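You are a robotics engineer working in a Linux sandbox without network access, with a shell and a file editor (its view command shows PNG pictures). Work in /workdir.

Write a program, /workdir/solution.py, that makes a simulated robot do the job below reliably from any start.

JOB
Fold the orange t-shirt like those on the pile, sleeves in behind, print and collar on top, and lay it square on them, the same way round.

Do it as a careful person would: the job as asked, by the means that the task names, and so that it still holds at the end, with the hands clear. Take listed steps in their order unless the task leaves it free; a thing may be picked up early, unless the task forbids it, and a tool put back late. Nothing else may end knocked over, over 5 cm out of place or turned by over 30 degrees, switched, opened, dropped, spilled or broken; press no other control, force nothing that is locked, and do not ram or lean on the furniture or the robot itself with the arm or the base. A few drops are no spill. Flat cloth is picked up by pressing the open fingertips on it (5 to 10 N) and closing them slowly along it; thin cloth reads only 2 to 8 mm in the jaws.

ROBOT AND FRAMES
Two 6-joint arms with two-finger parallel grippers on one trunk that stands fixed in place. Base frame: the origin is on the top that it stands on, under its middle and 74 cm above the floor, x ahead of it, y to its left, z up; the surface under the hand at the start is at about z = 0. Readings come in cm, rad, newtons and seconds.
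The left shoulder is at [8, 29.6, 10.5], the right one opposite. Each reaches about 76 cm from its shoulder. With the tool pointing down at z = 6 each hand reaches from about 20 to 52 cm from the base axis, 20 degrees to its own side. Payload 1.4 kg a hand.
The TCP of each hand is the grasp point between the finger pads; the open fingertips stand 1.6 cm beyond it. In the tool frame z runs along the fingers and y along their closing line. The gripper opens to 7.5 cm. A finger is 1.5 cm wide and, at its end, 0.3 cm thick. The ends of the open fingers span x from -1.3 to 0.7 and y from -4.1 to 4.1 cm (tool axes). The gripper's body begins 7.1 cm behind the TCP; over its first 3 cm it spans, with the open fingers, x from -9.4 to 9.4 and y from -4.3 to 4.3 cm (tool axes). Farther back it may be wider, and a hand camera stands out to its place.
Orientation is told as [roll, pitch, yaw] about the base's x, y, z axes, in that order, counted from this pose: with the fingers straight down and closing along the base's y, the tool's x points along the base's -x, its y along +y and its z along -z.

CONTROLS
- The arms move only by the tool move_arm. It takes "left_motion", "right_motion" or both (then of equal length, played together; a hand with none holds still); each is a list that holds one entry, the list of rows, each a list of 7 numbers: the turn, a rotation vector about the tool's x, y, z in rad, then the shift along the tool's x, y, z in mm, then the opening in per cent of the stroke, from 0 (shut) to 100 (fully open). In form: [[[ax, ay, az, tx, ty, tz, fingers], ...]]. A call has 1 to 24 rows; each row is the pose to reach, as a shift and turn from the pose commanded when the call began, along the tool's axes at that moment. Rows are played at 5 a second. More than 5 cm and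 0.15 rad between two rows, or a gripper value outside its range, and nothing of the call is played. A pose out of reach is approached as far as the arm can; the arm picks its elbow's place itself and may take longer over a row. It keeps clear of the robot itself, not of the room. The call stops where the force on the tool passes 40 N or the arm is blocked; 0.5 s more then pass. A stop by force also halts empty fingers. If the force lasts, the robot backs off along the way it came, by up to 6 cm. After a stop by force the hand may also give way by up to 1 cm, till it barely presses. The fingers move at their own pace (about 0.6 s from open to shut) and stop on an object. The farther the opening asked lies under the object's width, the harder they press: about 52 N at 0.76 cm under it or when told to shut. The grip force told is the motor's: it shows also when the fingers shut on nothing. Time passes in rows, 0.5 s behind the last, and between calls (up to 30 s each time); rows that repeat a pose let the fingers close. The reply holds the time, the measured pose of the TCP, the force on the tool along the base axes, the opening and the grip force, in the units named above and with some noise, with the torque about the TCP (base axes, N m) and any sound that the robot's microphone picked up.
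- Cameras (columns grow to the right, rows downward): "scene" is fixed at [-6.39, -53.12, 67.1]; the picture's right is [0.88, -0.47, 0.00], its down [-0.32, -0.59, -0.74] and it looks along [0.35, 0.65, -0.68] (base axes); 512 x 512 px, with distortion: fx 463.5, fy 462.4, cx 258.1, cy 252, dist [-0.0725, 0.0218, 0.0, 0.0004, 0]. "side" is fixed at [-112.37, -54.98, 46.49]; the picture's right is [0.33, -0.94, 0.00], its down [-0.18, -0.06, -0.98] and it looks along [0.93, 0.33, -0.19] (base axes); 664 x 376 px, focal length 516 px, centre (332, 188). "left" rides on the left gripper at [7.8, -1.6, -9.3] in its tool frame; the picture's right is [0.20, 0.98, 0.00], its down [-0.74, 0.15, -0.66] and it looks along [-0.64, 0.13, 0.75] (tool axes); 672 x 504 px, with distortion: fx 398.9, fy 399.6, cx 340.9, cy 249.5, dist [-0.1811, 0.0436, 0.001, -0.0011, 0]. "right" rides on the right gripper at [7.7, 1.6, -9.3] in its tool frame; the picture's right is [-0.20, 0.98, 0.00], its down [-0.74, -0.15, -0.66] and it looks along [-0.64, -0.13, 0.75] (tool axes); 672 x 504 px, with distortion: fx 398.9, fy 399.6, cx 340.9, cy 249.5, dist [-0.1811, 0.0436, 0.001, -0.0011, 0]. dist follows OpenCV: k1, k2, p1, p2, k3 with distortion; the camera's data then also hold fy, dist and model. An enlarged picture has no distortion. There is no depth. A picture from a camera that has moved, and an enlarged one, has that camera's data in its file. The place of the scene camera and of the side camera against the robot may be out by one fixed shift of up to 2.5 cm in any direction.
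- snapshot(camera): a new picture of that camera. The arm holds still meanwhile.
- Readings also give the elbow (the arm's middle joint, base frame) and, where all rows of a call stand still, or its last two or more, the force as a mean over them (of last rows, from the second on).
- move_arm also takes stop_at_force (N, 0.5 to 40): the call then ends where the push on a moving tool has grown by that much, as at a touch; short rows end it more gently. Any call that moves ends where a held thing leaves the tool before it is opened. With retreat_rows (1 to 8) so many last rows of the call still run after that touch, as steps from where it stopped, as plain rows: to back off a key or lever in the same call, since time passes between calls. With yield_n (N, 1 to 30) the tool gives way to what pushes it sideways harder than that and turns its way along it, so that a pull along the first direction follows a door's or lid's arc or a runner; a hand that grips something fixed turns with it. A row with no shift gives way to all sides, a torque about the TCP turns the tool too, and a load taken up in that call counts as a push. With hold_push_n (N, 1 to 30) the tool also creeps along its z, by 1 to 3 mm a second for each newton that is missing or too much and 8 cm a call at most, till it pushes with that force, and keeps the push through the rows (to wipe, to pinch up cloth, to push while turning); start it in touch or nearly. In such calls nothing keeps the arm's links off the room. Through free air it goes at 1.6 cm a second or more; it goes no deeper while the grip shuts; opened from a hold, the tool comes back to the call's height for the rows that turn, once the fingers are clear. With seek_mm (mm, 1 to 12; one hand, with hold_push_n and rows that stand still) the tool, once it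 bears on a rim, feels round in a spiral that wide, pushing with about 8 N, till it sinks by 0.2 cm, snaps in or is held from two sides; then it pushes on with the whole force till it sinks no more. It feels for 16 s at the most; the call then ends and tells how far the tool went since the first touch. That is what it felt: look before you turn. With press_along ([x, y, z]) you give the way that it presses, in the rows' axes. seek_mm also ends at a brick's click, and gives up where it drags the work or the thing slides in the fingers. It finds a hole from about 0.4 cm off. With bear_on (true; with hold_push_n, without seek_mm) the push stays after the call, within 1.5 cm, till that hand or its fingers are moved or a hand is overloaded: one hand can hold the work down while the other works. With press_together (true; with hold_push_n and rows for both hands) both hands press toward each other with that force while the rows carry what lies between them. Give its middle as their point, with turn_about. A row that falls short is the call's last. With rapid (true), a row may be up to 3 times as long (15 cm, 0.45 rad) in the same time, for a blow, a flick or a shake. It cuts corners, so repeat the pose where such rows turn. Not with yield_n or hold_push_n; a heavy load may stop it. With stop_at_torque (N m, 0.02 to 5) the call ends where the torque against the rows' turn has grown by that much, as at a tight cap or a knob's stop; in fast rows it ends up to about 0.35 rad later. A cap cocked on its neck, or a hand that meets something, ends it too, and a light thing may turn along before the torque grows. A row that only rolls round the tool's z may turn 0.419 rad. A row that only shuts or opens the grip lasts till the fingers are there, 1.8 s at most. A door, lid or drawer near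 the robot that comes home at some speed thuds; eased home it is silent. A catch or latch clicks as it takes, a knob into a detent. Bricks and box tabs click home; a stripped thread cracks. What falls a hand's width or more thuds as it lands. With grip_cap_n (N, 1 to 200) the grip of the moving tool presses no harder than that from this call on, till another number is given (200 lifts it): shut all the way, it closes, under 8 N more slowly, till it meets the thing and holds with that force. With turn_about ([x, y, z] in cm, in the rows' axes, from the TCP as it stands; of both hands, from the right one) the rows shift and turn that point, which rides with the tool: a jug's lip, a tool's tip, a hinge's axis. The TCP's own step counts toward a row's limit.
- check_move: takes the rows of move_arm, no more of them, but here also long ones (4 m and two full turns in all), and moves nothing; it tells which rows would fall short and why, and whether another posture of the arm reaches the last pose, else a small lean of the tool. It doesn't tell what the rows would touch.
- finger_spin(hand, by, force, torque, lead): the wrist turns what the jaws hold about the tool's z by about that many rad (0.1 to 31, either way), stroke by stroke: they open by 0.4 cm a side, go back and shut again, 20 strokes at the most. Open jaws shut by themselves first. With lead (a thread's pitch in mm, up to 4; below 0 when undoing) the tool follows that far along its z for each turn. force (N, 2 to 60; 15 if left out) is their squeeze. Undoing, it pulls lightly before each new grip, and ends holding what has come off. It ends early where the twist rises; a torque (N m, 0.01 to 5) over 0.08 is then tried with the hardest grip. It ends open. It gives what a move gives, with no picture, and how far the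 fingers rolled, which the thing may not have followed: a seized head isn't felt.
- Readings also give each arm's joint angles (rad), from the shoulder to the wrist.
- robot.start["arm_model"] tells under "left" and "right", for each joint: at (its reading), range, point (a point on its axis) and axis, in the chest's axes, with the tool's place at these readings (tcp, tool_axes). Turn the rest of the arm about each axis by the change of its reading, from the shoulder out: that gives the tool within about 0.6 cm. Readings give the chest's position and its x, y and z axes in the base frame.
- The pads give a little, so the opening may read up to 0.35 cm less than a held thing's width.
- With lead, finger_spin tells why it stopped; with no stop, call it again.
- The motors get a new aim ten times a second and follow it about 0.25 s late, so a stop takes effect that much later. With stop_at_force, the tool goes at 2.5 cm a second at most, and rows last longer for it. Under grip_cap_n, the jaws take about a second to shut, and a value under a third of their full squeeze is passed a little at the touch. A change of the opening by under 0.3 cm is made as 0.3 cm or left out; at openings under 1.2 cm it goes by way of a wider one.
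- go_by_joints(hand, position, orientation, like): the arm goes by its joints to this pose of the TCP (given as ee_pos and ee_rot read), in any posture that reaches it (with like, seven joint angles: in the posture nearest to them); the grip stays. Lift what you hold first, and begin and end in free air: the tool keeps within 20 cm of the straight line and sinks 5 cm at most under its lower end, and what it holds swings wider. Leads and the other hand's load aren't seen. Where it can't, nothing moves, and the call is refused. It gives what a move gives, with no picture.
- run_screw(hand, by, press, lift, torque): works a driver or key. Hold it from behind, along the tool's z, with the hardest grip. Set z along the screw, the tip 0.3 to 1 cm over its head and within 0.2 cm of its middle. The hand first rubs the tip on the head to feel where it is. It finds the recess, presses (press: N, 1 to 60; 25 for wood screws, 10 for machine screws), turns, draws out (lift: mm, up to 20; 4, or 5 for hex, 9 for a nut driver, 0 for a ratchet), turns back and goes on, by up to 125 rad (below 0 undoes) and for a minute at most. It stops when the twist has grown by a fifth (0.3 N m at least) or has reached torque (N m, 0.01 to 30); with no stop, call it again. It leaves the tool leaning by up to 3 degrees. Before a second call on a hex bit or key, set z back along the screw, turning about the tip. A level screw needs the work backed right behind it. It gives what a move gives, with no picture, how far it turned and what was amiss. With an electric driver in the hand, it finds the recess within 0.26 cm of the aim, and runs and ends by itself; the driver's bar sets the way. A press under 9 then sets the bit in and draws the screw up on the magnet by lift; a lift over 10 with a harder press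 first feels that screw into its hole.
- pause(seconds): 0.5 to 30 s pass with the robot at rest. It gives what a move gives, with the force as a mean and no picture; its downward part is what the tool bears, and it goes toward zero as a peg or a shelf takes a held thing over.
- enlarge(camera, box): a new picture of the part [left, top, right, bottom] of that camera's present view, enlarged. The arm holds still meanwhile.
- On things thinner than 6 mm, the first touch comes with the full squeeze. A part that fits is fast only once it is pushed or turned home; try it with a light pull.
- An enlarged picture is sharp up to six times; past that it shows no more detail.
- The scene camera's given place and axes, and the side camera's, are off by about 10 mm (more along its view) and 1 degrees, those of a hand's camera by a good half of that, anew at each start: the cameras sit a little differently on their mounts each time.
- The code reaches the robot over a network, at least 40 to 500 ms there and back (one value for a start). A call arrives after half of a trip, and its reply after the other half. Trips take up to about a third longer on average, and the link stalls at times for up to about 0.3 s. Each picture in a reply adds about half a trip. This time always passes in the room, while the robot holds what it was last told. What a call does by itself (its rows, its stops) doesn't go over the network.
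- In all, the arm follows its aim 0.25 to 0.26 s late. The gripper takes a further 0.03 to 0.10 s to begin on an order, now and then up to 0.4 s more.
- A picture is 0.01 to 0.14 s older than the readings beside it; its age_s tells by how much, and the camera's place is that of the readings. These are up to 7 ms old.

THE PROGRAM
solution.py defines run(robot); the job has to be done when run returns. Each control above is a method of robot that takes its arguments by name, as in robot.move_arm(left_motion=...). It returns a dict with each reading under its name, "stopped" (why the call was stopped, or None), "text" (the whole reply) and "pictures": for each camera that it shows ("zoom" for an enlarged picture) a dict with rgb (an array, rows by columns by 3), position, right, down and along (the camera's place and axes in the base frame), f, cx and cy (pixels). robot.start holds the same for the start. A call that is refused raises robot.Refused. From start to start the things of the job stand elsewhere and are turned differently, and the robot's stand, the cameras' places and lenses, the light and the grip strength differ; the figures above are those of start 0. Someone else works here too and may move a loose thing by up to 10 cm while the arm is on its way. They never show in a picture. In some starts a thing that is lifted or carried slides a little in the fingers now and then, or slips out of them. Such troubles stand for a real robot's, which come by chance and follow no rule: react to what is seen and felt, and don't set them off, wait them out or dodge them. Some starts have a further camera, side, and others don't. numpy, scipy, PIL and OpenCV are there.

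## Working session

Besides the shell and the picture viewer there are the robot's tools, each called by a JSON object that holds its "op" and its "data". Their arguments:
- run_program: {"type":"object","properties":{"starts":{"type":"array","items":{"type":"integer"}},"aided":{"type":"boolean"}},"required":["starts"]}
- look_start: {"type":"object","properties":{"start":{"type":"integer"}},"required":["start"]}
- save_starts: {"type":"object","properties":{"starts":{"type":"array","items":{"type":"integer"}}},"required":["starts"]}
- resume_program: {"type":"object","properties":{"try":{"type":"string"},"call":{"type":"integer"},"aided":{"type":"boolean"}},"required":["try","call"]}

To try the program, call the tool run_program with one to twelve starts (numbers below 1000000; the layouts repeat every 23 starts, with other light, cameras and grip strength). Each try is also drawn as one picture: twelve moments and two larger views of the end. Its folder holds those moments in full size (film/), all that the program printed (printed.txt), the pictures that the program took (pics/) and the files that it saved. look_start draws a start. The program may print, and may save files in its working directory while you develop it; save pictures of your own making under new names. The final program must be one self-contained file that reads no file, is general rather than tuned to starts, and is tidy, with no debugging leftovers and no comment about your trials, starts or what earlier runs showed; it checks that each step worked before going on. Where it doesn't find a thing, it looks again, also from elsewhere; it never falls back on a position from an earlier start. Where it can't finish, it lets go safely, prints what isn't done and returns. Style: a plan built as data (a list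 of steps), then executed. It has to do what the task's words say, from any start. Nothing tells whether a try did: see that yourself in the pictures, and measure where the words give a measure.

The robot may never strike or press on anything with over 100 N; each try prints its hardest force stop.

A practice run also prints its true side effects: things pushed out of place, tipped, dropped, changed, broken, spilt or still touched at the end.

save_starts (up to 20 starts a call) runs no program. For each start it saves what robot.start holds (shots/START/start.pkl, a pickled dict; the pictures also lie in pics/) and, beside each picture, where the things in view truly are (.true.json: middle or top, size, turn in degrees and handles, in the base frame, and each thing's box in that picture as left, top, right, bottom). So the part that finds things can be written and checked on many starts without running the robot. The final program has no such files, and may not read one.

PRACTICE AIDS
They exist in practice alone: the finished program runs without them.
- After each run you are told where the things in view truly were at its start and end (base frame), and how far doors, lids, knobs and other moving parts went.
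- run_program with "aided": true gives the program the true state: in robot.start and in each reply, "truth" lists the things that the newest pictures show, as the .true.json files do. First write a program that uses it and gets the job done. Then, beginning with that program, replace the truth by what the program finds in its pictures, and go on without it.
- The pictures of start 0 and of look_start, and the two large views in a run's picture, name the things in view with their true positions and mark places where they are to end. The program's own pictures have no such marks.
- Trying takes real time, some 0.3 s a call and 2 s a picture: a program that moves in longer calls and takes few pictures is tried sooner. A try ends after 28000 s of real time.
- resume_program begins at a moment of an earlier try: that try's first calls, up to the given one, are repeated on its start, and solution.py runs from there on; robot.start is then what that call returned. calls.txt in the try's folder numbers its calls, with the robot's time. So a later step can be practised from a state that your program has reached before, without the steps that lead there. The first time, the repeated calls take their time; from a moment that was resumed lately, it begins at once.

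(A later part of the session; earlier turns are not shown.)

```bash
cd /workdir; cat src/p1_body.py src/p2_motion.py
```

```text
"""Unfold a crumpled t-shirt, fold it like those on the pile and lay it on them."""
import itertools

import cv2
import numpy as np
from scipy import linalg, ndimage, optimize
from scipy.spatial.transform import Rotation

# ---------------------------------------------------------------- the robot's body
# Lengths are in cm, angles in rad. Joints: yaw, shoulder, elbow, wrist pitch, wrist yaw, roll.

HANDS = ("left", "right")
OTHER = {"left": "right", "right": "left"}
SIDE = {"left": 1.0, "right": -1.0}
ARM_BASE = {hand: np.array([6.0, 30.0 * SIDE[hand]]) for hand in HANDS}
SHOULDER_OUT, SHOULDER_UP = 2.0, 10.5
UPPER_ARM, FOREARM, WRIST_LINK, FOREARM_BEND = 26.4, 25.22, 7.39, 0.2398
WRIST_IN_TOOL = np.array([-4.4, 0.0, -16.63])
JOINT_LOW = {"left": np.array([-3.019, -1.536, 0.035, -1.536, -1.45, -2.059]),
             "right": np.array([-2.583, -1.536, 0.035, -1.536, -1.45, -2.059])}
JOINT_HIGH = {"left": np.array([2.583, 2.059, 3.054, 1.536, 1.45, 2.059]),
              "right": np.array([3.019, 2.059, 3.054, 1.536, 1.45, 2.059])}
JOINT_STIFFNESS = np.array([80.0, 80.0, 80.0, 10.0, 10.0, 10.0])
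JOINT_FRICTION = np.array([0.006, 0.008, 0.015, 0.014, 0.019, 0.022])
JOINT_DROOP = np.array([0.0, 0.006, -0.002, -0.003, 0.0, 0.0])
STROKE, FINGER_BEYOND = 7.5, 1.6
TOOL_DOWN = np.diag([-1.0, 1.0, -1.0])
UP = np.array([0.0, 0.0, 1.0])

# Balls that cover the hand: centre in the tool's axes, radius, share of the opening added to y.
HAND_BALLS = np.array([
    [-0.3, 0.3, 0.6, 1.0, 0.5], [-0.3, -0.3, 0.6, 1.0, -0.5],
    [-1.5, 1.0, -2.5, 1.8, 0.5], [-1.5, -1.0, -2.5, 1.8, -0.5],
    [-3.2, 1.3, -6.0, 2.6, 0.5], [-3.2, -1.3, -6.0, 2.6, -0.5],
    [-4.4, 0.0, -9.5, 4.8, 0.0], [-4.4, 0.0, -13.0, 3.5, 0.0], [-4.4, 0.0, -16.6, 3.8, 0.0],
    [-7.8, 1.3, -7.8, 2.0, 0.5], [-7.8, -1.3, -7.8, 2.0, -0.5],
    [8.8, 0.0, -10.6, 3.4, 0.0], [3.0, 0.0, -11.3, 2.0, 0.0]])
WRIST_BALL = 8
ARM_RADII = np.array([4.0, 4.3, 3.8, 3.8, 4.2, 5.5, 5.5, 4.3, 4.3, 5.3, 6.0])
RADII = np.concatenate([HAND_BALLS[:, 3], ARM_RADII])
TRUNK_BALLS = np.array([[0, 0, 2, 5.6], [0, 0, 7, 4.8]]
                       + [[-0.37 * (z - 8), 0, z, 2.8] for z in range(12, 60, 4)]
                       + [[-19, 0, 62, 4.0], [-15, 0, 70, 8.0]], float)


def unit(v):
    return v / np.linalg.norm(v, axis=-1, keepdims=True)


def heading(angle):
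    return np.stack([np.cos(angle), np.sin(angle)], -1)


def bearing(v):
    return np.arctan2(v[..., 1], v[..., 0])


def wrap(angle):
    return (angle + np.pi) % (2 * np.pi) - np.pi


def at_height(xy, z):
    xy = np.asarray(xy, float)[..., :2]
    return np.concatenate([xy, np.broadcast_to(z, xy.shape[:-1])[..., None]], -1)


def spin(axis, angle):
    """Rotation matrices about the x, y or z axis (0, 1, 2) for any array of angles."""
    angle = np.asarray(angle, float)
    i, j = (axis + 1) % 3, (axis + 2) % 3
    matrix = np.zeros(angle.shape + (3, 3))
    matrix[..., axis, axis] = 1.0
    matrix[..., i, i] = matrix[..., j, j] = np.cos(angle)
    matrix[..., j, i] = np.sin(angle)
    matrix[..., i, j] = -np.sin(angle)
    return matrix


def angle_between(first, second):
    return np.arccos(np.clip(((first * second).sum((-1, -2)) - 1) / 2, -1, 1))


def joints_for(hand, position, axes):
    """The joint angles for a tool pose, and how far they stay from their limits."""
    wrist = np.asarray(position, float) + axes @ WRIST_IN_TOOL
    out = wrist[..., :2] - ARM_BASE[hand]
    yaw = bearing(out)
    local = spin(2, -yaw) @ axes
    pitch = np.arctan2(local[..., 0, 2], local[..., 2, 2]) % (2 * np.pi)
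    swing = np.arcsin(np.clip(local[..., 1, 2], -1, 1))
    across = local[..., 0, :] * np.cos(pitch)[..., None] - local[..., 2, :] * np.sin(pitch)[..., None]
    roll = np.arctan2(-across[..., 1], across[..., 0])
    ahead = np.linalg.norm(out, axis=-1) - SHOULDER_OUT - WRIST_LINK * np.sin(pitch)
    above = wrist[..., 2] - SHOULDER_UP - WRIST_LINK * np.cos(pitch)
    stretch = (ahead ** 2 + above ** 2 - UPPER_ARM ** 2 - FOREARM ** 2) / (2 * UPPER_ARM * FOREARM)
    bend = np.arccos(np.clip(stretch, -1, 1))
    shoulder = np.arctan2(ahead, above) - np.arctan2(FOREARM * np.sin(bend),
                                                     UPPER_ARM + FOREARM * np.cos(bend))
    elbow = bend + FOREARM_BEND
    joints = np.stack([yaw, shoulder, elbow, pitch - shoulder - elbow, swing, roll], -1)
    slack = np.minimum(joints - JOINT_LOW[hand], JOINT_HIGH[hand] - joints).min(-1)
    return joints, np.minimum(slack, 0.96 - stretch)


def arm_points(hand, joints):
    """The shoulder, elbow, both wrist joints, and the direction for a pitch in the arm's plane."""
    outward = at_height(heading(joints[..., 0]), 0.0)

    def along(pitch):
        return outward * np.sin(pitch)[..., None] + UP * np.cos(pitch)[..., None]

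    pitches = np.cumsum(joints[..., 1:4], -1)
    shoulder = at_height(ARM_BASE[hand], SHOULDER_UP) + SHOULDER_OUT * outward
    elbow = shoulder + UPPER_ARM * along(pitches[..., 0])
    knuckle = elbow + FOREARM * along(pitches[..., 1] - FOREARM_BEND)
    return shoulder, elbow, knuckle, knuckle + WRIST_LINK * along(pitches[..., 2]), along


def pose_of(hand, joints):
    """The tool's position and axes for joint angles."""
    axes = (spin(2, joints[..., 0]) @ spin(1, joints[..., 1:4].sum(-1))
            @ spin(0, -joints[..., 4]) @ spin(2, joints[..., 5]))
    return arm_points(hand, joints)[3] - axes @ WRIST_IN_TOOL, axes


def tip_of(hand, joints):
    """The place between the fingertips, and the tool's axes."""
    position, axes = pose_of(hand, joints)
    return position + FINGER_BEYOND * axes[..., 2], axes


def balls_of(hand, joints, opening=STROKE):
    """The centres of the balls (see RADII) that cover the hand and the arm."""
    position, axes = pose_of(hand, joints)
    local = HAND_BALLS[:, :3] + np.outer(HAND_BALLS[:, 4] * opening, [0, 1, 0])
    shoulder, elbow, knuckle, wrist, along = arm_points(hand, joints)
    crook = elbow + 6.0 * along(joints[..., 1:3].sum(-1) - np.pi / 2)
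    arm = [wrist + 5.5 * along(joints[..., 1:4].sum(-1) - np.pi / 2)]
    arm += [knuckle + (crook - knuckle) * share for share in (0, 0.25, 0.5, 0.75, 1)]
    arm += [elbow + (shoulder - elbow) * share for share in (0, 0.33, 0.66, 1)]
    arm += [shoulder * 0 + at_height(ARM_BASE[hand], 3.0)]
    return np.concatenate([position[..., None, :] + local @ np.swapaxes(axes, -1, -2),
                           np.stack(arm, -2)], -2)


def gap(balls, radii, others, other_radii):
    """The smallest distance between two sets of balls."""
    square = ((balls ** 2).sum(-1)[..., :, None] + (others ** 2).sum(-1)[..., None, :]
              - 2 * balls @ np.swapaxes(others, -1, -2))
    return (np.sqrt(np.maximum(square, 0)) - radii[:, None] - other_radii).min((-1, -2))


def push_offset(hand, joints, force):
    """How far the soft joints have to be commanded past their place to push with a force (N)."""
    steps = pose_of(hand, joints + 1e-4 * np.eye(6))[0] - pose_of(hand, joints)[0]
    return steps @ force / 1e-4 / 100 / JOINT_STIFFNESS


# ---------------------------------------------------------------- moving

class Failure(Exception):
    """A step did not work."""


class Room:
    """What the arms have to keep clear of: the table, the wall and the pile."""

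    def __init__(self):
        self.walls = []
        self.edges = []
        self.pile = None

    def wall_distance(self, points):
        distance = np.full(np.shape(points)[:-1], 99.0)
        for normal, offset in self.walls:
            distance = np.minimum(distance, offset - points[..., :2] @ normal)
        return distance

    def clearance(self, points):
        """How far points on the table are from the wall, the edges and what stands on it."""
        distances = [self.wall_distance(points), np.linalg.norm(points, axis=-1) - 5.5]
        distances += [offset + 2.0 - points @ normal for normal, offset in self.edges]
        distances += [np.linalg.norm(points - base, axis=-1) - 5.0 for base in ARM_BASE.values()]
        if self.pile:
            distances.append(self.pile.distance(points))
        return np.minimum.reduce(distances)

    def strain(self, hand, points):
        """Roughly, by how many cm points on the table lie outside a hand's easy reach."""
        out = points - ARM_BASE[hand]
        reach = np.linalg.norm(out, axis=-1)
        share = np.clip(-out @ ARM_BASE[hand] / (reach ** 2 + 1), 0, 1)
        pole = np.linalg.norm(ARM_BASE[hand] + share[..., None] * out, axis=-1)
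        return sum(np.maximum(value, 0) for value in (
            19 - reach, reach - 62, 0.1 * (reach - 48), 13 - pole, 9 - self.wall_distance(points)))

    def crowding(self, balls, floor=None, margin=0.0):
        """By how many cm an arm comes nearer to things than it should."""
        hand, fingers = slice(0, len(HAND_BALLS)), 4
        heights = balls[..., 2] - RADII
        if self.pile:
            heights = heights - self.pile.top * (self.pile.distance(balls[..., :2]) < 0.7 * RADII)
        near = [2.5 - (self.wall_distance(balls) - RADII)[..., :-2].min(-1),
                1.5 - gap(balls[..., :-3, :], RADII[:-3], TRUNK_BALLS[:, :3], TRUNK_BALLS[:, 3]),
                1.5 - gap(balls[..., hand, :], RADII[hand], balls[..., -5:, :], RADII[-5:]),
                1.5 - heights[..., fingers:-1].min(-1),
                7.0 - ((balls[..., WRIST_BALL, :2] - balls[..., -1, :2])
                       * unit(balls[..., -2, :2] - balls[..., -1, :2])).sum(-1)]
        if floor is not None:
            near.append(floor - heights[..., hand].min(-1))
        return np.maximum(np.maximum.reduce(near) + margin, 0)


def arms_crowding(balls, others, margin=0.0):
    return np.maximum(2.0 + margin - gap(balls, RADII, others, RADII), 0)


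def passable(crowding, limit):
    """Whether a way is nowhere more crowded than a limit, or than its ends are."""
    return crowding.max() <= max(limit, crowding[0] + 0.3, crowding[-1] + 0.3)


TRAVEL_WEIGHTS = np.array([1.5, 1.2, 1.0, 0.8, 0.8, 0.7])
DRAWN_IN = np.array([-0.7, 1.9, 1.2, 0.0])
PARKINGS = np.array([[yaw, *bends, 0.0, 0.0] for yaw in np.arange(-2.2, 2.3, 0.2)
                     for bends in ((-0.3, 1.6, 1.3), (-0.7, 1.9, 1.3), (-0.6, 1.3, 1.2))])
WRIST_CHOICES = np.array([
    spin(1, np.pi - np.radians(pitch)) @ spin(0, np.radians(swing)) @ spin(2, np.radians(roll))
    for pitch in range(-40, 150, 8) for swing in range(-72, 73, 12) for roll in range(-120, 121, 12)])


class Arms:
    """Plans the arms' ways in joint angles and plays them as rows."""

    def __init__(self, robot, room):
        self.robot, self.room = robot, room
        self.reading = robot.start
        self.random = np.random.default_rng(0)
        self.command, self.joints, self.lead, self.bias = {}, {}, {}, {}
        self.misread = dict.fromkeys(HANDS, np.zeros(6))
        self.opening = {hand: self.width(hand) if self.reading[hand + "_finger_force"] < 5 else 0.0
                        for hand in HANDS}
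        for hand in HANDS:
            self.take_over(hand)

    def width(self, hand):
        return self.reading[hand + "_width"]

    def read_pose(self, hand):
        turn = Rotation.from_euler("xyz", self.reading[hand + "_ee_rot"]).as_matrix()
        return np.array(self.reading[hand + "_ee_pos"]), turn @ TOOL_DOWN

    def measured_joints(self, hand):
        return joints_for(hand, *self.read_pose(hand))[0] + self.misread[hand]

    def measured(self, hand):
        return tip_of(hand, self.measured_joints(hand))

    def pose(self, hand):
        return tip_of(hand, self.joints[hand])

    def balls(self, hand):
        return balls_of(hand, self.joints[hand], self.opening[hand])

    def take_over(self, hand):
        """Go on from the measured pose, as the robot does at the start and after a stop."""
        self.command[hand] = self.read_pose(hand)
        self.joints[hand] = self.measured_joints(hand)
        self.lead[hand], self.bias[hand] = np.zeros(6), np.zeros(6)

    def play(self, ways, speed=20.0, openings=None, rest=0, rows=1):
        """Go through lists of joint angles together, at most at `speed` cm/s."""
        openings = openings or {}
        legs = max([len(way) for way in ways.values()] + [1])
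        ways = {hand: np.array([self.joints[hand]] + list(ways.get(hand, [self.joints[hand]] * legs)))
                for hand in HANDS if hand in ways or hand in openings}
        fine = np.linspace(0, legs, 12 * legs + 1)

        def between(way, places):
            return np.stack([np.interp(places, np.arange(legs + 1), angles) for angles in way.T], -1)

        effort = np.full(len(fine) - 1, 1e-6)
        for hand, way in ways.items():
            positions, axes = pose_of(hand, between(way, fine))
            effort = np.maximum.reduce([effort,
                                        np.linalg.norm(np.diff(positions, axis=0), axis=1) * 5 / speed,
                                        angle_between(axes[1:], axes[:-1]) / np.clip(speed / 110, 0.1, 0.3)])
        clock = np.concatenate([[0], np.cumsum(effort)])
        count = max(int(np.ceil(clock[-1])), rows)
        places = np.interp(np.linspace(0, clock[-1], count + 1)[1:], clock, fine)
        places = np.concatenate([places, [legs] * rest])
        shares = np.minimum(np.arange(1, count + rest + 1) / count, 1)
        self.send({hand: between(way, places) for hand, way in ways.items()},
                  {hand: self.opening[hand] + shares * (openings.get(hand, self.opening[hand])
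                                                        - self.opening[hand]) for hand in ways})

    def send(self, joint_rows, opening_rows):
        """Play rows of joint angles, each aimed ahead by what the joints' friction holds back."""
        for first in range(0, len(next(iter(joint_rows.values()))), 24):
            motions, rapid = {}, False
            for hand in joint_rows:
                origin, frame = self.command[hand]
                rows = []
                for joints, opening in zip(joint_rows[hand][first:first + 24],
                                           opening_rows[hand][first:first + 24]):
                    self.lead[hand] = np.clip(self.lead[hand] + 1.5 * (joints - self.joints[hand]),
                                              -JOINT_FRICTION, JOINT_FRICTION)
                    aim = np.clip(joints + self.lead[hand] + self.bias[hand] + JOINT_DROOP - self.misread[hand],
                                  JOINT_LOW[hand] + 0.02, JOINT_HIGH[hand] - 0.02)
                    position, axes = pose_of(hand, aim)
                    rapid |= bool(np.linalg.norm(position - self.command[hand][0]) > 4.8
                                  or angle_between(axes, self.command[hand][1]) > 0.145)
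                    self.joints[hand], self.opening[hand] = joints, float(opening)
                    self.command[hand] = position, axes
                    rows.append([*Rotation.from_matrix(frame.T @ axes).as_rotvec().tolist(),
                                 *(10 * frame.T @ (position - origin)).tolist(),
                                 float(np.clip(100 * opening / STROKE, 0, 100))])
                motions[hand + "_motion"] = [rows]
            self.reading = self.robot.move_arm(**motions, **({"rapid": True} if rapid else {}))
            if self.reading["stopped"] or "out of reach" in self.reading["text"]:
                reason = self.reading["stopped"] or "a pose was out of reach"
                for hand in joint_rows:
                    self.settle(hand)
                raise Failure(reason)

    def settle(self, hand):
        """After a call that ended early, command the pose that the hand is in."""
        self.take_over(hand)
        try:
            self.reading = self.robot.go_by_joints(hand=hand, position=list(self.reading[hand + "_ee_pos"]),
                                                   orientation=list(self.reading[hand + "_ee_rot"]))
        except self.robot.Refused:
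            pass

    def trim(self, hands, tolerance=0.3):
        """Take out what the soft joints have stayed short of their aim."""
        hands = [hand for hand in hands
                 if np.linalg.norm(self.measured(hand)[0] - self.pose(hand)[0]) > tolerance]
        for hand in hands:
            error = np.clip(self.joints[hand] - self.measured_joints(hand), -0.08, 0.08)
            self.bias[hand] = self.bias[hand] + error
            self.lead[hand] = np.where(error * np.sign(self.lead[hand]) < -0.006,
                                       -0.4 * self.lead[hand], self.lead[hand])
        if hands:
            self.play({hand: [self.joints[hand]] for hand in hands})

    def curves(self, hand, goal, floor, spread):
        """Smooth ways to joint angles that keep clear of the room, as (cost, way, balls), the best first."""
        start, share = self.joints[hand], np.linspace(0, 1, 33)[:, None]
        guides = np.tile(start + np.array([[1 / 3], [2 / 3]]) * (goal - start), (150, 1, 1))
        guides[1::3, :, 1:5] += self.random.uniform(0.3, 1.5, (50, 1, 1)) * (DRAWN_IN - guides[1::3, :, 1:5])
        noise = self.random.normal(size=(150, 1, 6)) + 0.6 * self.random.normal(size=(150, 2, 6))
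        guides += noise * np.linspace(0, spread, 150)[:, None, None]
        ways = ((1 - share) ** 3 * start + share ** 3 * goal
                + 3 * share * (1 - share) * ((1 - share) * guides[:, :1] + share * guides[:, 1:]))
        ways = np.clip(ways, np.minimum.reduce([JOINT_LOW[hand] + [0.1, 0.1, 0.5, 0.1, 0.1, 0.1], start, goal]),
                       np.maximum.reduce([JOINT_HIGH[hand] - 0.1, start, goal]))
        balls = balls_of(hand, ways)
        tips = balls[..., :2, :].mean(-2)
        low = np.minimum.reduce([end[2] - 2.0 + 0.7 * np.linalg.norm((tips - end)[..., :2], axis=-1)
                                 for end in tips[0, [0, -1]]])
        crowding = self.room.crowding(balls, np.minimum(floor, low) - 2.0, 2.0)
        cost = np.linalg.norm(np.diff(ways, axis=1) * TRAVEL_WEIGHTS, axis=-1).sum(-1) + 0.3 * crowding.sum(-1)
        return [(cost[i], ways[i], balls[i]) for i in np.argsort(cost) if passable(crowding[i], 2.3)]

    def travel(self, goals, openings=None, floor=9.0, speed=28.0):
        """Move to joint angles by ways that clear the room and the other arm."""
        for spread in (0.7, 1.2, 1.8):
            choices = [self.curves(hand, goals[hand], floor, spread)[:150 if len(goals) == 1 else 12] if hand in goals
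                       else [(0.0, None, self.balls(hand))] for hand in HANDS]
            pairs = [(left, right, arms_crowding(left[2], right[2], 2.0)) for left, right in itertools.product(*choices)]
            pairs = [pair for pair in pairs if passable(pair[2], 2.0)]
            if pairs:
                pair = min(pairs, key=lambda pair: pair[0][0] + pair[1][0] + 0.3 * pair[2].sum())
                return self.play({hand: way[1][1:] for hand, way in zip(HANDS, pair) if hand in goals}, speed, openings)
        if len(goals) == 1:
            raise Failure("there is no clear way for the arm")
        first = max(HANDS, key=lambda hand: gap(balls_of(hand, goals[hand]), RADII, self.balls(OTHER[hand]), RADII))
        self.make_way(OTHER[first], balls_of(first, np.linspace(self.joints[first], goals[first], 5)[1:]), RADII)
        for hand in (first, OTHER[first]):
            self.travel({hand: goals[hand]}, openings and {hand: openings[hand]}, floor, speed)

    def make_way(self, hand, balls, radii, room=4.0):
        """Draw an idle arm back, if it is near balls that stand for the other's work."""
        balls, radii = balls.reshape(-1, 3), np.broadcast_to(radii, balls.shape[:-1]).ravel()
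        if gap(self.balls(hand), RADII, balls, radii) < room:
            parked = balls_of(hand, PARKINGS)
            cost = (2.0 * self.room.crowding(parked, margin=2.0) + 3.0 * (SIDE[hand] * PARKINGS[:, 0] < -1.3) + np.maximum(room + 5.0 - gap(parked, RADII, balls, radii), 0)
                    + 3.0 * arms_crowding(parked, self.balls(OTHER[hand]))
                    + np.linalg.norm((PARKINGS - self.joints[hand]) * TRAVEL_WEIGHTS, axis=1))
            self.travel({hand: PARKINGS[cost.argmin()]})

    def postures(self, hand, position, wish, keep=120):
        """Joint angles that put the fingertips at a position, with their cost against a wished-for turn."""
        choices = np.concatenate([[wish], spin(2, bearing(position[:2] - ARM_BASE[hand])) @ WRIST_CHOICES,
                                  Rotation.from_rotvec(self.random.normal(size=(150, 3)) * 0.12).as_matrix() @ wish])
        joints, slack = joints_for(hand, position - FINGER_BEYOND * choices[..., 2], choices)
        joints, choices = joints[slack > 0.08], choices[slack > 0.08]
        if not len(joints):
            raise Failure(f"the {hand} hand does not reach {position.round()}")
        change = choices @ wish.T
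        twist = np.arctan2(change[:, 1, 0] - change[:, 0, 1], change[:, 0, 0] + change[:, 1, 1])
        cost = angle_between(choices, wish) ** 2 + 0.7 * twist ** 2
        best = np.argsort(cost)[:3 * keep]
        crowding = self.room.crowding(balls_of(hand, joints[best], self.opening[hand]))
        if (crowding == 0).sum() < keep / 4:
            best = np.argsort(cost)[:20 * keep]
            crowding = self.room.crowding(balls_of(hand, joints[best], self.opening[hand]))
        cost = cost[best] + 1.5 * crowding
        order = np.argsort(cost)[:keep]
        return joints[best[order]], cost[order]

    def route(self, paths, starts=None):
        """Joint angles along paths of (position, wished-for axes), and how crowded they get."""
        starts = starts or self.joints
        points = {hand: [tip_of(hand, starts[hand])] + list(path) for hand, path in paths.items()}
        stages = {hand: [] for hand in paths}
        for leg in range(len(next(iter(paths.values())))):
            count = int(max(np.linalg.norm(way[leg + 1][0] - way[leg][0]) for way in points.values()) / 9) + 1
            for hand, way in points.items():
                (here, axes), (there, wish) = way[leg], way[leg + 1]
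                turn = Rotation.from_matrix(axes.T @ wish).as_rotvec()
                stages[hand] += [self.postures(hand, here + (there - here) * share,
                                               axes @ Rotation.from_rotvec(turn * share).as_matrix())
                                 for share in np.arange(1, count + 1) / count]
        ways = {}
        for hand in list(paths) + list(paths)[:len(paths) - 1]:
            other = OTHER[hand]
            previous, total, links = starts[hand][None], np.zeros(1), []
            for index, (joints, cost) in enumerate(stages[hand]):
                if other in ways or other not in paths:
                    others = balls_of(other, ways[other][index], 0.0) if other in ways else self.balls(other)
                    cost = cost + 1.5 * arms_crowding(balls_of(hand, joints, self.opening[hand]), others)
                sums = total + 2.0 * (((joints[:, None] - previous) * TRAVEL_WEIGHTS) ** 2).sum(-1)
                links.append(sums.argmin(1))
                previous, total = joints, sums.min(1) + cost
            choice, way = total.argmin(), []
            for (joints, _), link in zip(stages[hand][::-1], links[::-1]):
                way.append(joints[choice])
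                choice = link[choice]
            ways[hand] = np.array(way[::-1])
        balls = {hand: balls_of(hand, ways[hand], 0.0) if hand in ways else self.balls(hand) for hand in HANDS}
        crowding = max([self.room.crowding(balls[hand]).max() for hand in ways]
                       + [arms_crowding(balls["left"], balls["right"]).max()])
        return ways, crowding

    def carry(self, paths, speed=20.0, **options):
        """Move the fingertips along straight legs, the tools turned as near to the wishes as they can be."""
        ways, crowding = self.route(paths)
        if crowding > 2.5:
            raise Failure("there is no room for the arms on that way")
        self.play(ways, speed, **options)

    def pinch_postures(self, hand, grip):
        """Ways to set both fingertips down for a grip, as joint angles high, low and down, with their cost."""
        turns, leans = np.meshgrid(np.linspace(-grip.slack, grip.slack, 5),
                                   np.radians(np.arange(-48, 49, 8)))
        turns, leans = np.tile(turns.ravel(), 2), np.tile(leans.ravel(), 2)
        yaws = bearing(grip.closing) + turns + np.repeat([-np.pi / 2, np.pi / 2], len(turns) // 2)
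        axes = (spin(2, yaws) @ spin(1, leans) @ TOOL_DOWN)[:, None]
        positions = at_height([grip.point] * 2, grip.height + np.array([4.0, 0.0]))
        joints, slack = joints_for(hand, positions - FINGER_BEYOND * axes[..., 2], axes)
        good = slack.min(1) > 0.07
        joints = np.clip([[2.2, -1.2], [1, 0], [0, 1]] @ joints[good], JOINT_LOW[hand] + 0.07, JOINT_HIGH[hand] - 0.07)
        crowding = self.room.crowding(balls_of(hand, joints[:, ::2], grip.opening)).max(-1, initial=0)
        cost = (2.0 * leans[good] ** 2 + 0.4 * (turns[good] / max(grip.slack, 0.1)) ** 2
                + 0.05 * joints[:, 2, 5] ** 2 + 1.5 * crowding)
        if grip.goal is not None:
            roll = joints[:, 2, 5] + bearing(grip.goal - ARM_BASE[hand]) - joints[:, 2, 0] - grip.turn
            cost += 2.0 * np.maximum(np.abs(wrap(roll)) - 1.4, 0) ** 2
        order = [index for index in np.argsort(cost) if crowding[index] < 0.8]
        return joints[order], cost[order]

    def pinch_plan(self, grips):
        """The cost and the joint angles of the best way to take grips, which are given by hand."""
        ways, costs = zip(*(self.pinch_postures(hand, grip) for hand, grip in grips.items()))
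        cost = costs[0]
        if len(grips) == 2:
            first, second = (balls_of(hand, way[:, ::2], grips[hand].opening) for hand, way in zip(grips, ways))
            crowding = arms_crowding(first[:, None], second[None], 4.0).max(-1, initial=0)
            cost = np.where(crowding < 4.0, costs[0][:, None] + costs[1] + 0.15 * crowding, np.inf)
        if not np.isfinite(cost).any():
            return np.inf, None
        picks = np.unravel_index(cost.argmin(), cost.shape)
        return cost.min(), {hand: way[pick] for hand, way, pick in zip(grips, ways, picks)}

    def share_out(self, grips):
        """Give each of one or two grips to the hand that takes it best: the cost, and the grips by hand."""
        shares = [dict(zip(hands, grips)) for hands in (HANDS, HANDS[::-1])]
        return min(((self.pinch_plan(share)[0], share) for share in shares), key=lambda choice: choice[0])
```

```bash
cd /workdir; cat src/dev.py src/e5.py
```

```text
# ---- development only
import os, pickle, time, traceback
class Spy:
    def __init__(s, robot):
        s.r = robot; s.start = robot.start; s.Refused = robot.Refused; s.log = []; s.t0 = time.time(); s.f = open("dev.txt", "w", buffering=1); s.tag = ""
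        s.truth = None; s.keep("start", {}, robot.start)
    def keep(s, name, k, r):
        r2 = dict(r); r2["pictures"] = {c: {**p, "rgb": None} for c, p in (r.get("pictures") or {}).items()}
        for c, p in (r.get("pictures") or {}).items():
            if name in ("start", "snapshot", "enlarge"): r2["pictures"][c]["png"] = cv2.imencode(".png", np.ascontiguousarray(p["rgb"]), [cv2.IMWRITE_PNG_COMPRESSION, 1])[1]
        if "arms" in vars(s):
            a = s.arms; r2["state"] = {n: dict(getattr(a, n)) for n in ("command", "joints", "lead", "bias", "opening")}
        with open("log.pkl", "ab") as f: pickle.dump((name, k, r2, s.tag), f)
        s.log.append(0)
        for t in r.get("truth") or []:
            if "neck" in t: s.truth = t
    def say(s, *a): print(*a, file=s.f)
    def __getattr__(s, name):
        def call(**k):
            r = getattr(s.r, name)(**k); s.keep(name, k, r)
            f = lambda v: "(%.1f,%.1f,%.1f)" % tuple(v)
            line = f"#{len(s.log)-1} {s.tag} {name[:4]} real={time.time()-s.t0:.0f}"
            if "t" in r: line += f" t={r['t']:.1f}"
            for h in HANDS:
                if h + "_motion" in k:
                    s.arms.reading = r; m = s.arms.measured(h)[0]; e = m - s.arms.pose(h)[0]
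                    line += f" {h[0].upper()}{len(k[h+'_motion'][0])}{f(m)} e{f(e)} F{f(r[h+'_force'])} w{r[h+'_width']}"
            s.say(line, r["stopped"] or "", *[l for l in r["text"].split("\n") if "out of reach" in l or "sound" in l or "heard" in l])
            return r
        return call
    def tr(s):
        t = s.truth
        if t: s.say("   T", " ".join("(%.0f,%.0f,%.0f)" % tuple(v) for v in t["own_corners"] + [t["neck"]]), t["lies_open"], t["top_z"])
import re
START = int(re.findall(r"start(\d+)", os.getcwd())[-1]) if "start" in os.getcwd() else int(os.environ.get("START", 2))

def restore(r, name, call):
    d = "/workdir/runs/" + name + "/"; log = []
    with open(d + "log.pkl", "rb") as f:
        while True:
            try: log.append(pickle.load(f))
            except EOFError: break
    cal = pickle.load(open(d + "cal.pkl", "rb")); now = r.start
    first = cal[5] if len(cal) > 5 else log[0][2]
    pickle.dump(tuple(cal[:5]) + (first,), open("cal.pkl", "wb"))
    r.start = first; room = Room(); arms = Arms(r, room); eyes = Eyes(r, arms); r.arms = arms; arms.reading = now
    arms.misread, eyes.mount_error, room.walls, room.edges, p = cal[:5]
    room.pile = Pile(p["centre"], p["collar"], p["size"], p["top"])
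    at = max(i for i, l in enumerate(log) if abs(l[2].get("t", -9) - now["t"]) < 0.05)
    for l in log[:at + 1]:
        for t in l[2].get("truth") or []:
            if "neck" in t: r.truth = t
    if "state" in log[at][2]:
        for n, v in log[at][2]["state"].items(): setattr(arms, n, v)
    else:
        for name, k, _, _ in log[:at + 1]:
            for h in HANDS:
                if h + "_motion" in k:
                    row = np.array(k[h + "_motion"][0][-1]); p, R = arms.command[h]
                    arms.command[h] = p + R @ row[3:6] / 10, R @ Rotation.from_rotvec(row[:3]).as_matrix(); arms.opening[h] = row[6] * STROKE / 100
        for h in HANDS: arms.joints[h] = joints_for(h, *arms.command[h])[0] + arms.misread[h] - JOINT_DROOP
    return arms, eyes
def draw(shirt, name, marks=(), lines=(), grid=None, height=0.8):
    g = grid or Grid(shirt.centre, 40, 0.2); acc = 0; ws = 1e-12
    for v in shirt.views:
        w = (v.steepness(g) ** 6 * (v.from_above(v.clear, g, height) > 0.99))[..., None]; acc = acc + w * v.from_above(v.rgb, g, height); ws = ws + w
    im = np.ascontiguousarray((acc / ws)[::-1, ::-1, ::-1].astype(np.uint8)); n = len(im) - 1
    px = lambda p: (n - ((np.asarray(p)[..., :2] - g.corner) / g.cell)[..., ::-1]).round().astype(np.int32)
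    for p in px(shirt.rim[::6]): cv2.circle(im, tuple(map(int, p)), 0, (0, 255, 255), -1)
    for l in lines: cv2.polylines(im, [px(l)], True, (255, 255, 0), 1)
    for t, p in marks: cv2.circle(im, tuple(map(int, px(p))), 2, (255, 0, 0), -1); cv2.putText(im, t, tuple(map(int, px(p) + 3)), 0, 0.45, (255, 0, 0), 1)
    cv2.imwrite(name, im)

class Grip:
    def __init__(self, point, closing, slack=0.3, opening=4.0, height=0.0, shift=0.0, goal=None, turn=0.0):
        self.goal, self.turn = goal, turn
        self.point, self.closing, self.slack, self.opening, self.height, self.shift = np.asarray(point)[:2], unit(np.asarray(closing, float)), slack, opening, height, shift
def edge_grip(edge, inward, bite=2.5, opening=4.0, **k):
    return Grip(edge + (bite - opening / 2) * inward, inward, opening=opening, shift=0.35 * opening, **k)
def tipped(way, angle):
    """Turn that swings down-pointing fingers toward a level direction."""
    return Rotation.from_rotvec(angle * np.array([way[1], -way[0], 0.0])).as_matrix()
def upright(R):
    ax = np.cross(R[:, 2], -UP) + 1e-9; return Rotation.from_rotvec(unit(ax) * np.arccos(np.clip(-R[2, 2], -1, 1))).as_matrix() @ R
def snap(arms, *cams):
    for c in cams: arms.robot.snapshot(camera=c)
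def pinch(arms, grips, force=4.0):
    cost, grips = arms.share_out(grips); cost, ways = arms.pinch_plan(grips)
    if not ways: raise Failure("no way to pinch")
    for h in grips:
        if len(grips) == 1: arms.make_way(OTHER[h], balls_of(h, np.array([*ways[h], arms.joints[h]])), RADII, 14)
    arms.travel({h: w[0] for h, w in ways.items()}, {h: g.opening for h, g in grips.items()})
    arms.play({h: [w[1]] for h, w in ways.items()}); arms.trim(grips)
    arms.play({h: [w[2], w[2] + push_offset(h, w[2], -force * UP)] for h, w in ways.items()}, 8.0)
    snap(arms, *grips); end = {}
    for h, g in grips.items():
        p, R = pose_of(h, ways[h][2]); end[h] = joints_for(h, p + at_height(g.shift * g.closing, 0.0), R)[0]
    arms.play({h: [j + push_offset(h, j, -(force + 2) * UP)] for h, j in end.items()}, openings=dict.fromkeys(grips, 0.0), rows=7)
    arms.play({h: [j, j + (ways[h][1] - ways[h][2]) / 2] for h, j in end.items()})
    snap(arms, *grips)
    if min(arms.width(h) for h in grips) < 0.08: raise Failure("empty")
    return {h: (tip_of(h, j)[0], upright(tip_of(h, j)[1])) for h, j in end.items()}
def release(arms, hands, op=2.5):
    snap(arms, *hands)
    arms.play({}, openings=dict.fromkeys(hands, op), rows=1)
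    P = {h: arms.pose(h) for h in hands}
    arms.carry({h: [(p - 4 * R[:, 2], R), (p - 5 * R[:, 2] + 4 * UP, R)] for h, (p, R) in P.items()}, 12)
def fold_over(arms, held, line, out, tilt=0.8, top=9.0, land=1.2):
    paths = {}
    for h, (p, R) in held.items():
        rad = (p[:2] - line) @ out
        paths[h] = [(at_height(p[:2] - rad * (1 - np.cos(a)) * out, land + min(0.8 * rad, top) * np.sin(a)), tipped(out, tilt * min(a / 2.2, 1)) @ R) for a in np.linspace(0, np.pi, 6)[1:]]
        if len(held) == 1: arms.make_way(OTHER[h], np.array([q + 8 * UP for q, _ in paths[h]]), 10.0)
    arms.carry(paths, 14); release(arms, held)
def rectangle(s, along):
    pts = s.grid.points[s.mask]; a = bearing(along) + np.radians(np.arange(-20, 20, 0.5))
    lo, hi = np.percentile(pts @ heading(np.r_[a - np.pi / 2, a]).T, [2, 98], axis=0).reshape(2, 2, -1)
    i = (hi - lo).prod(0).argmin(); ax = heading(np.array([a[i] - np.pi / 2, a[i]]))
    return (lo + hi)[:, i] / 2 @ ax, ax, (hi - lo)[:, i] / 0.96
def variant():
    for i in range(99):
        try: os.mkdir("/tmp/var/%d" % i); return i
        except FileExistsError: pass
def run(robot):
    r = Spy(robot)
    try: go(r, *restore(r, "009_start2", 131))
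    except Exception: r.say(traceback.format_exc()); print("failed")
def go(r, arms, eyes):
    n = [0]; V = variant(); r.say("variant", V, time.ctime())
    def look(c, rad=26):
        r.tag = "look%d" % n[0]; s = eyes.outline(ring(np.array(c), rad)); r.tr(); r.tag = "work"
        t = r.truth; K = np.array(t["own_corners"] + [t["neck"]])[:, :2]; r.say("   area", s.area)
        draw(s, "top%d.png" % n[0], zip("1234n", K)); n[0] += 1
        return s, K
    def rim(p): return s.rim[np.linalg.norm(s.rim - p, axis=1).argmin()]
    s, K = look((38, 5))
    a, b = rim(K[1]), rim(K[2])
    pl = Placement((27, -22), np.pi / 2, -1); out = pl.axes[0]
    turn = wrap(bearing(pl.on_table(SLEEVE_END) - pl.on_table(HEM_CORNER)) - bearing(b - a)); line = unit(b - a)
    G = [edge_grip(p, unit(s.inward(p) + V * l), 3.0, goal=pl.on_table(q), turn=turn) for p, l, q in ((a, line, HEM_CORNER), (b, -line, SLEEVE_END))]
    held = pinch(arms, G)
    at = {"right": np.array([15.0, 1.5]), "left": np.array([24.5, 35.0])}
    def P(stages, pull=0.0): return {h: [(at_height(pl.on_table([c + d + (q[0] - c) * np.cos(np.radians(f)), q[1] + pull * np.sign(q[1] - 20)]), z + (q[0] - c) * np.sin(np.radians(f))), tipped(out, t) @ spin(2, turn) @ held[h][1]) for c, f, d, z, t in stages] for h, q in at.items()}
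    arms.carry(P([(-5, 90, -14, 0, 0), (-27, 90, 6, 5, 0)]), 22)
    arms.carry(P([(-27, 90, 6, 5, 0)], 1.5)); r.tr(); snap(arms, "scene", "side")
    arms.carry(P([(-27, 90, -1, 2, 0), (-22, 86, 0, 0, 0), (-10, 78, 0, 0, -0.2), (2, 58, 0, 0.5, -0.5), (10.8, 55, 0, 0.8, -0.3)], 0.7), 15); r.tr(); snap(arms, "scene")
    arms.carry(P([(10.8, 95, 0, 0.3, 0), (10.8, 140, 0, 0.3, 0.5), (10.8, 180, 0, 1.5, 0.7)], 0.3), 15)
    release(arms, HANDS)
    s, K = look((35, 0))
    w = 1.0 * (PATTERN[:, 0] > -9); sc, pl = fit_pattern(s, w)[0]; r.say("fit", sc, pl.origin, pl.collar, pl.sense); out, along = pl.axes
    draw(s, "top1.png", zip("1234n", K), [pl.on_table(PATTERN)])
    a, b = (s.rim[((s.rim - p) @ d - 0.3 * np.linalg.norm(s.rim - p, axis=1)).argmax()] for p, d in ((pl.on_table(HEM_CORNER), unit(out - along)), (pl.on_table(SLEEVE_END), unit(out + 0.3 * along))))
    G = [edge_grip(a + 1.2 * along, -out, 2.2), edge_grip(b, s.inward(b), 3.5)]
    for g in ([G] if V == 0 else [G[1:], G[:1]]):
        fold_over(arms, pinch(arms, g), pl.on_table([10.8, 0]), out)
        s, K = look((30, 0))
    c, ax, size = rectangle(s, along); r.say("rect", c, np.degrees(bearing(ax[1])), size)
    e = 1 if V == 0 else -1
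    ends = [rim(c + k * size[1] / 2 * ax[1]) for k in (e, -e)]
    held = pinch(arms, [edge_grip(ends[0], -e * ax[1], 2.5)])
    fold_over(arms, held, np.mean(ends, 0) + e * 0.7 * ax[1], e * ax[1], top=12, land=2.0)
    s, K = look(c - e * 11 * ax[1], 16)
    c, ax, size = rectangle(s, along); r.say("rect", c, np.degrees(bearing(ax[1])), size)
    pile = arms.room.pile; cd = heading(pile.collar - 0.35); inward = -e * ax[1]
    turn = wrap(bearing(e * cd) - bearing(inward)); cd = -cd; goal = pile.centre + 8.5 * cd
    g = edge_grip(rim(c - size[1] / 2 * inward), inward, 4.5, 6.5, goal=goal, turn=turn, slack=0.3); g.shift = 1.0
    arms.share_out = lambda G: (0, {"right": G[0]})
    (p, R), = pinch(arms, [g]).values()
    arms.travel({"left": np.array([1.0, -0.7, 1.9, 1.3, 0, 0.])})
    arms.carry({"right": [(p + at_height(6 * inward, 13), R), (p + at_height(16 * inward, 21), R), (p + at_height(17 * inward, 31), R)]}, 14); r.tr(); snap(arms, "scene", "right")
    R = spin(2, turn) @ R
    arms.carry({"right": [(np.array([38, -28, 32.]), spin(2, -turn / 2) @ R), (at_height(goal - 17 * cd, 31), R)]}, 18); r.tr(); snap(arms, "scene", "right")
    arms.carry({"right": [(at_height(goal - d * cd, z + pile.top), tipped(-cd, t) @ R) for d, z, t in ((18, 20, 0), (13, 15, 0.2), (3, 6, 0.6), (0, 1.5, 0.7))]}, 10)
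    release(arms, ["right"], 4.0)
    s.views = eyes.look_around("right", ring(pile.centre, 15.0), 2, 40.0); r.tr(); snap(arms, "scene")
    draw(s, "top9.png", grid=Grid(pile.centre, 20, 0.1), height=5.5)
```

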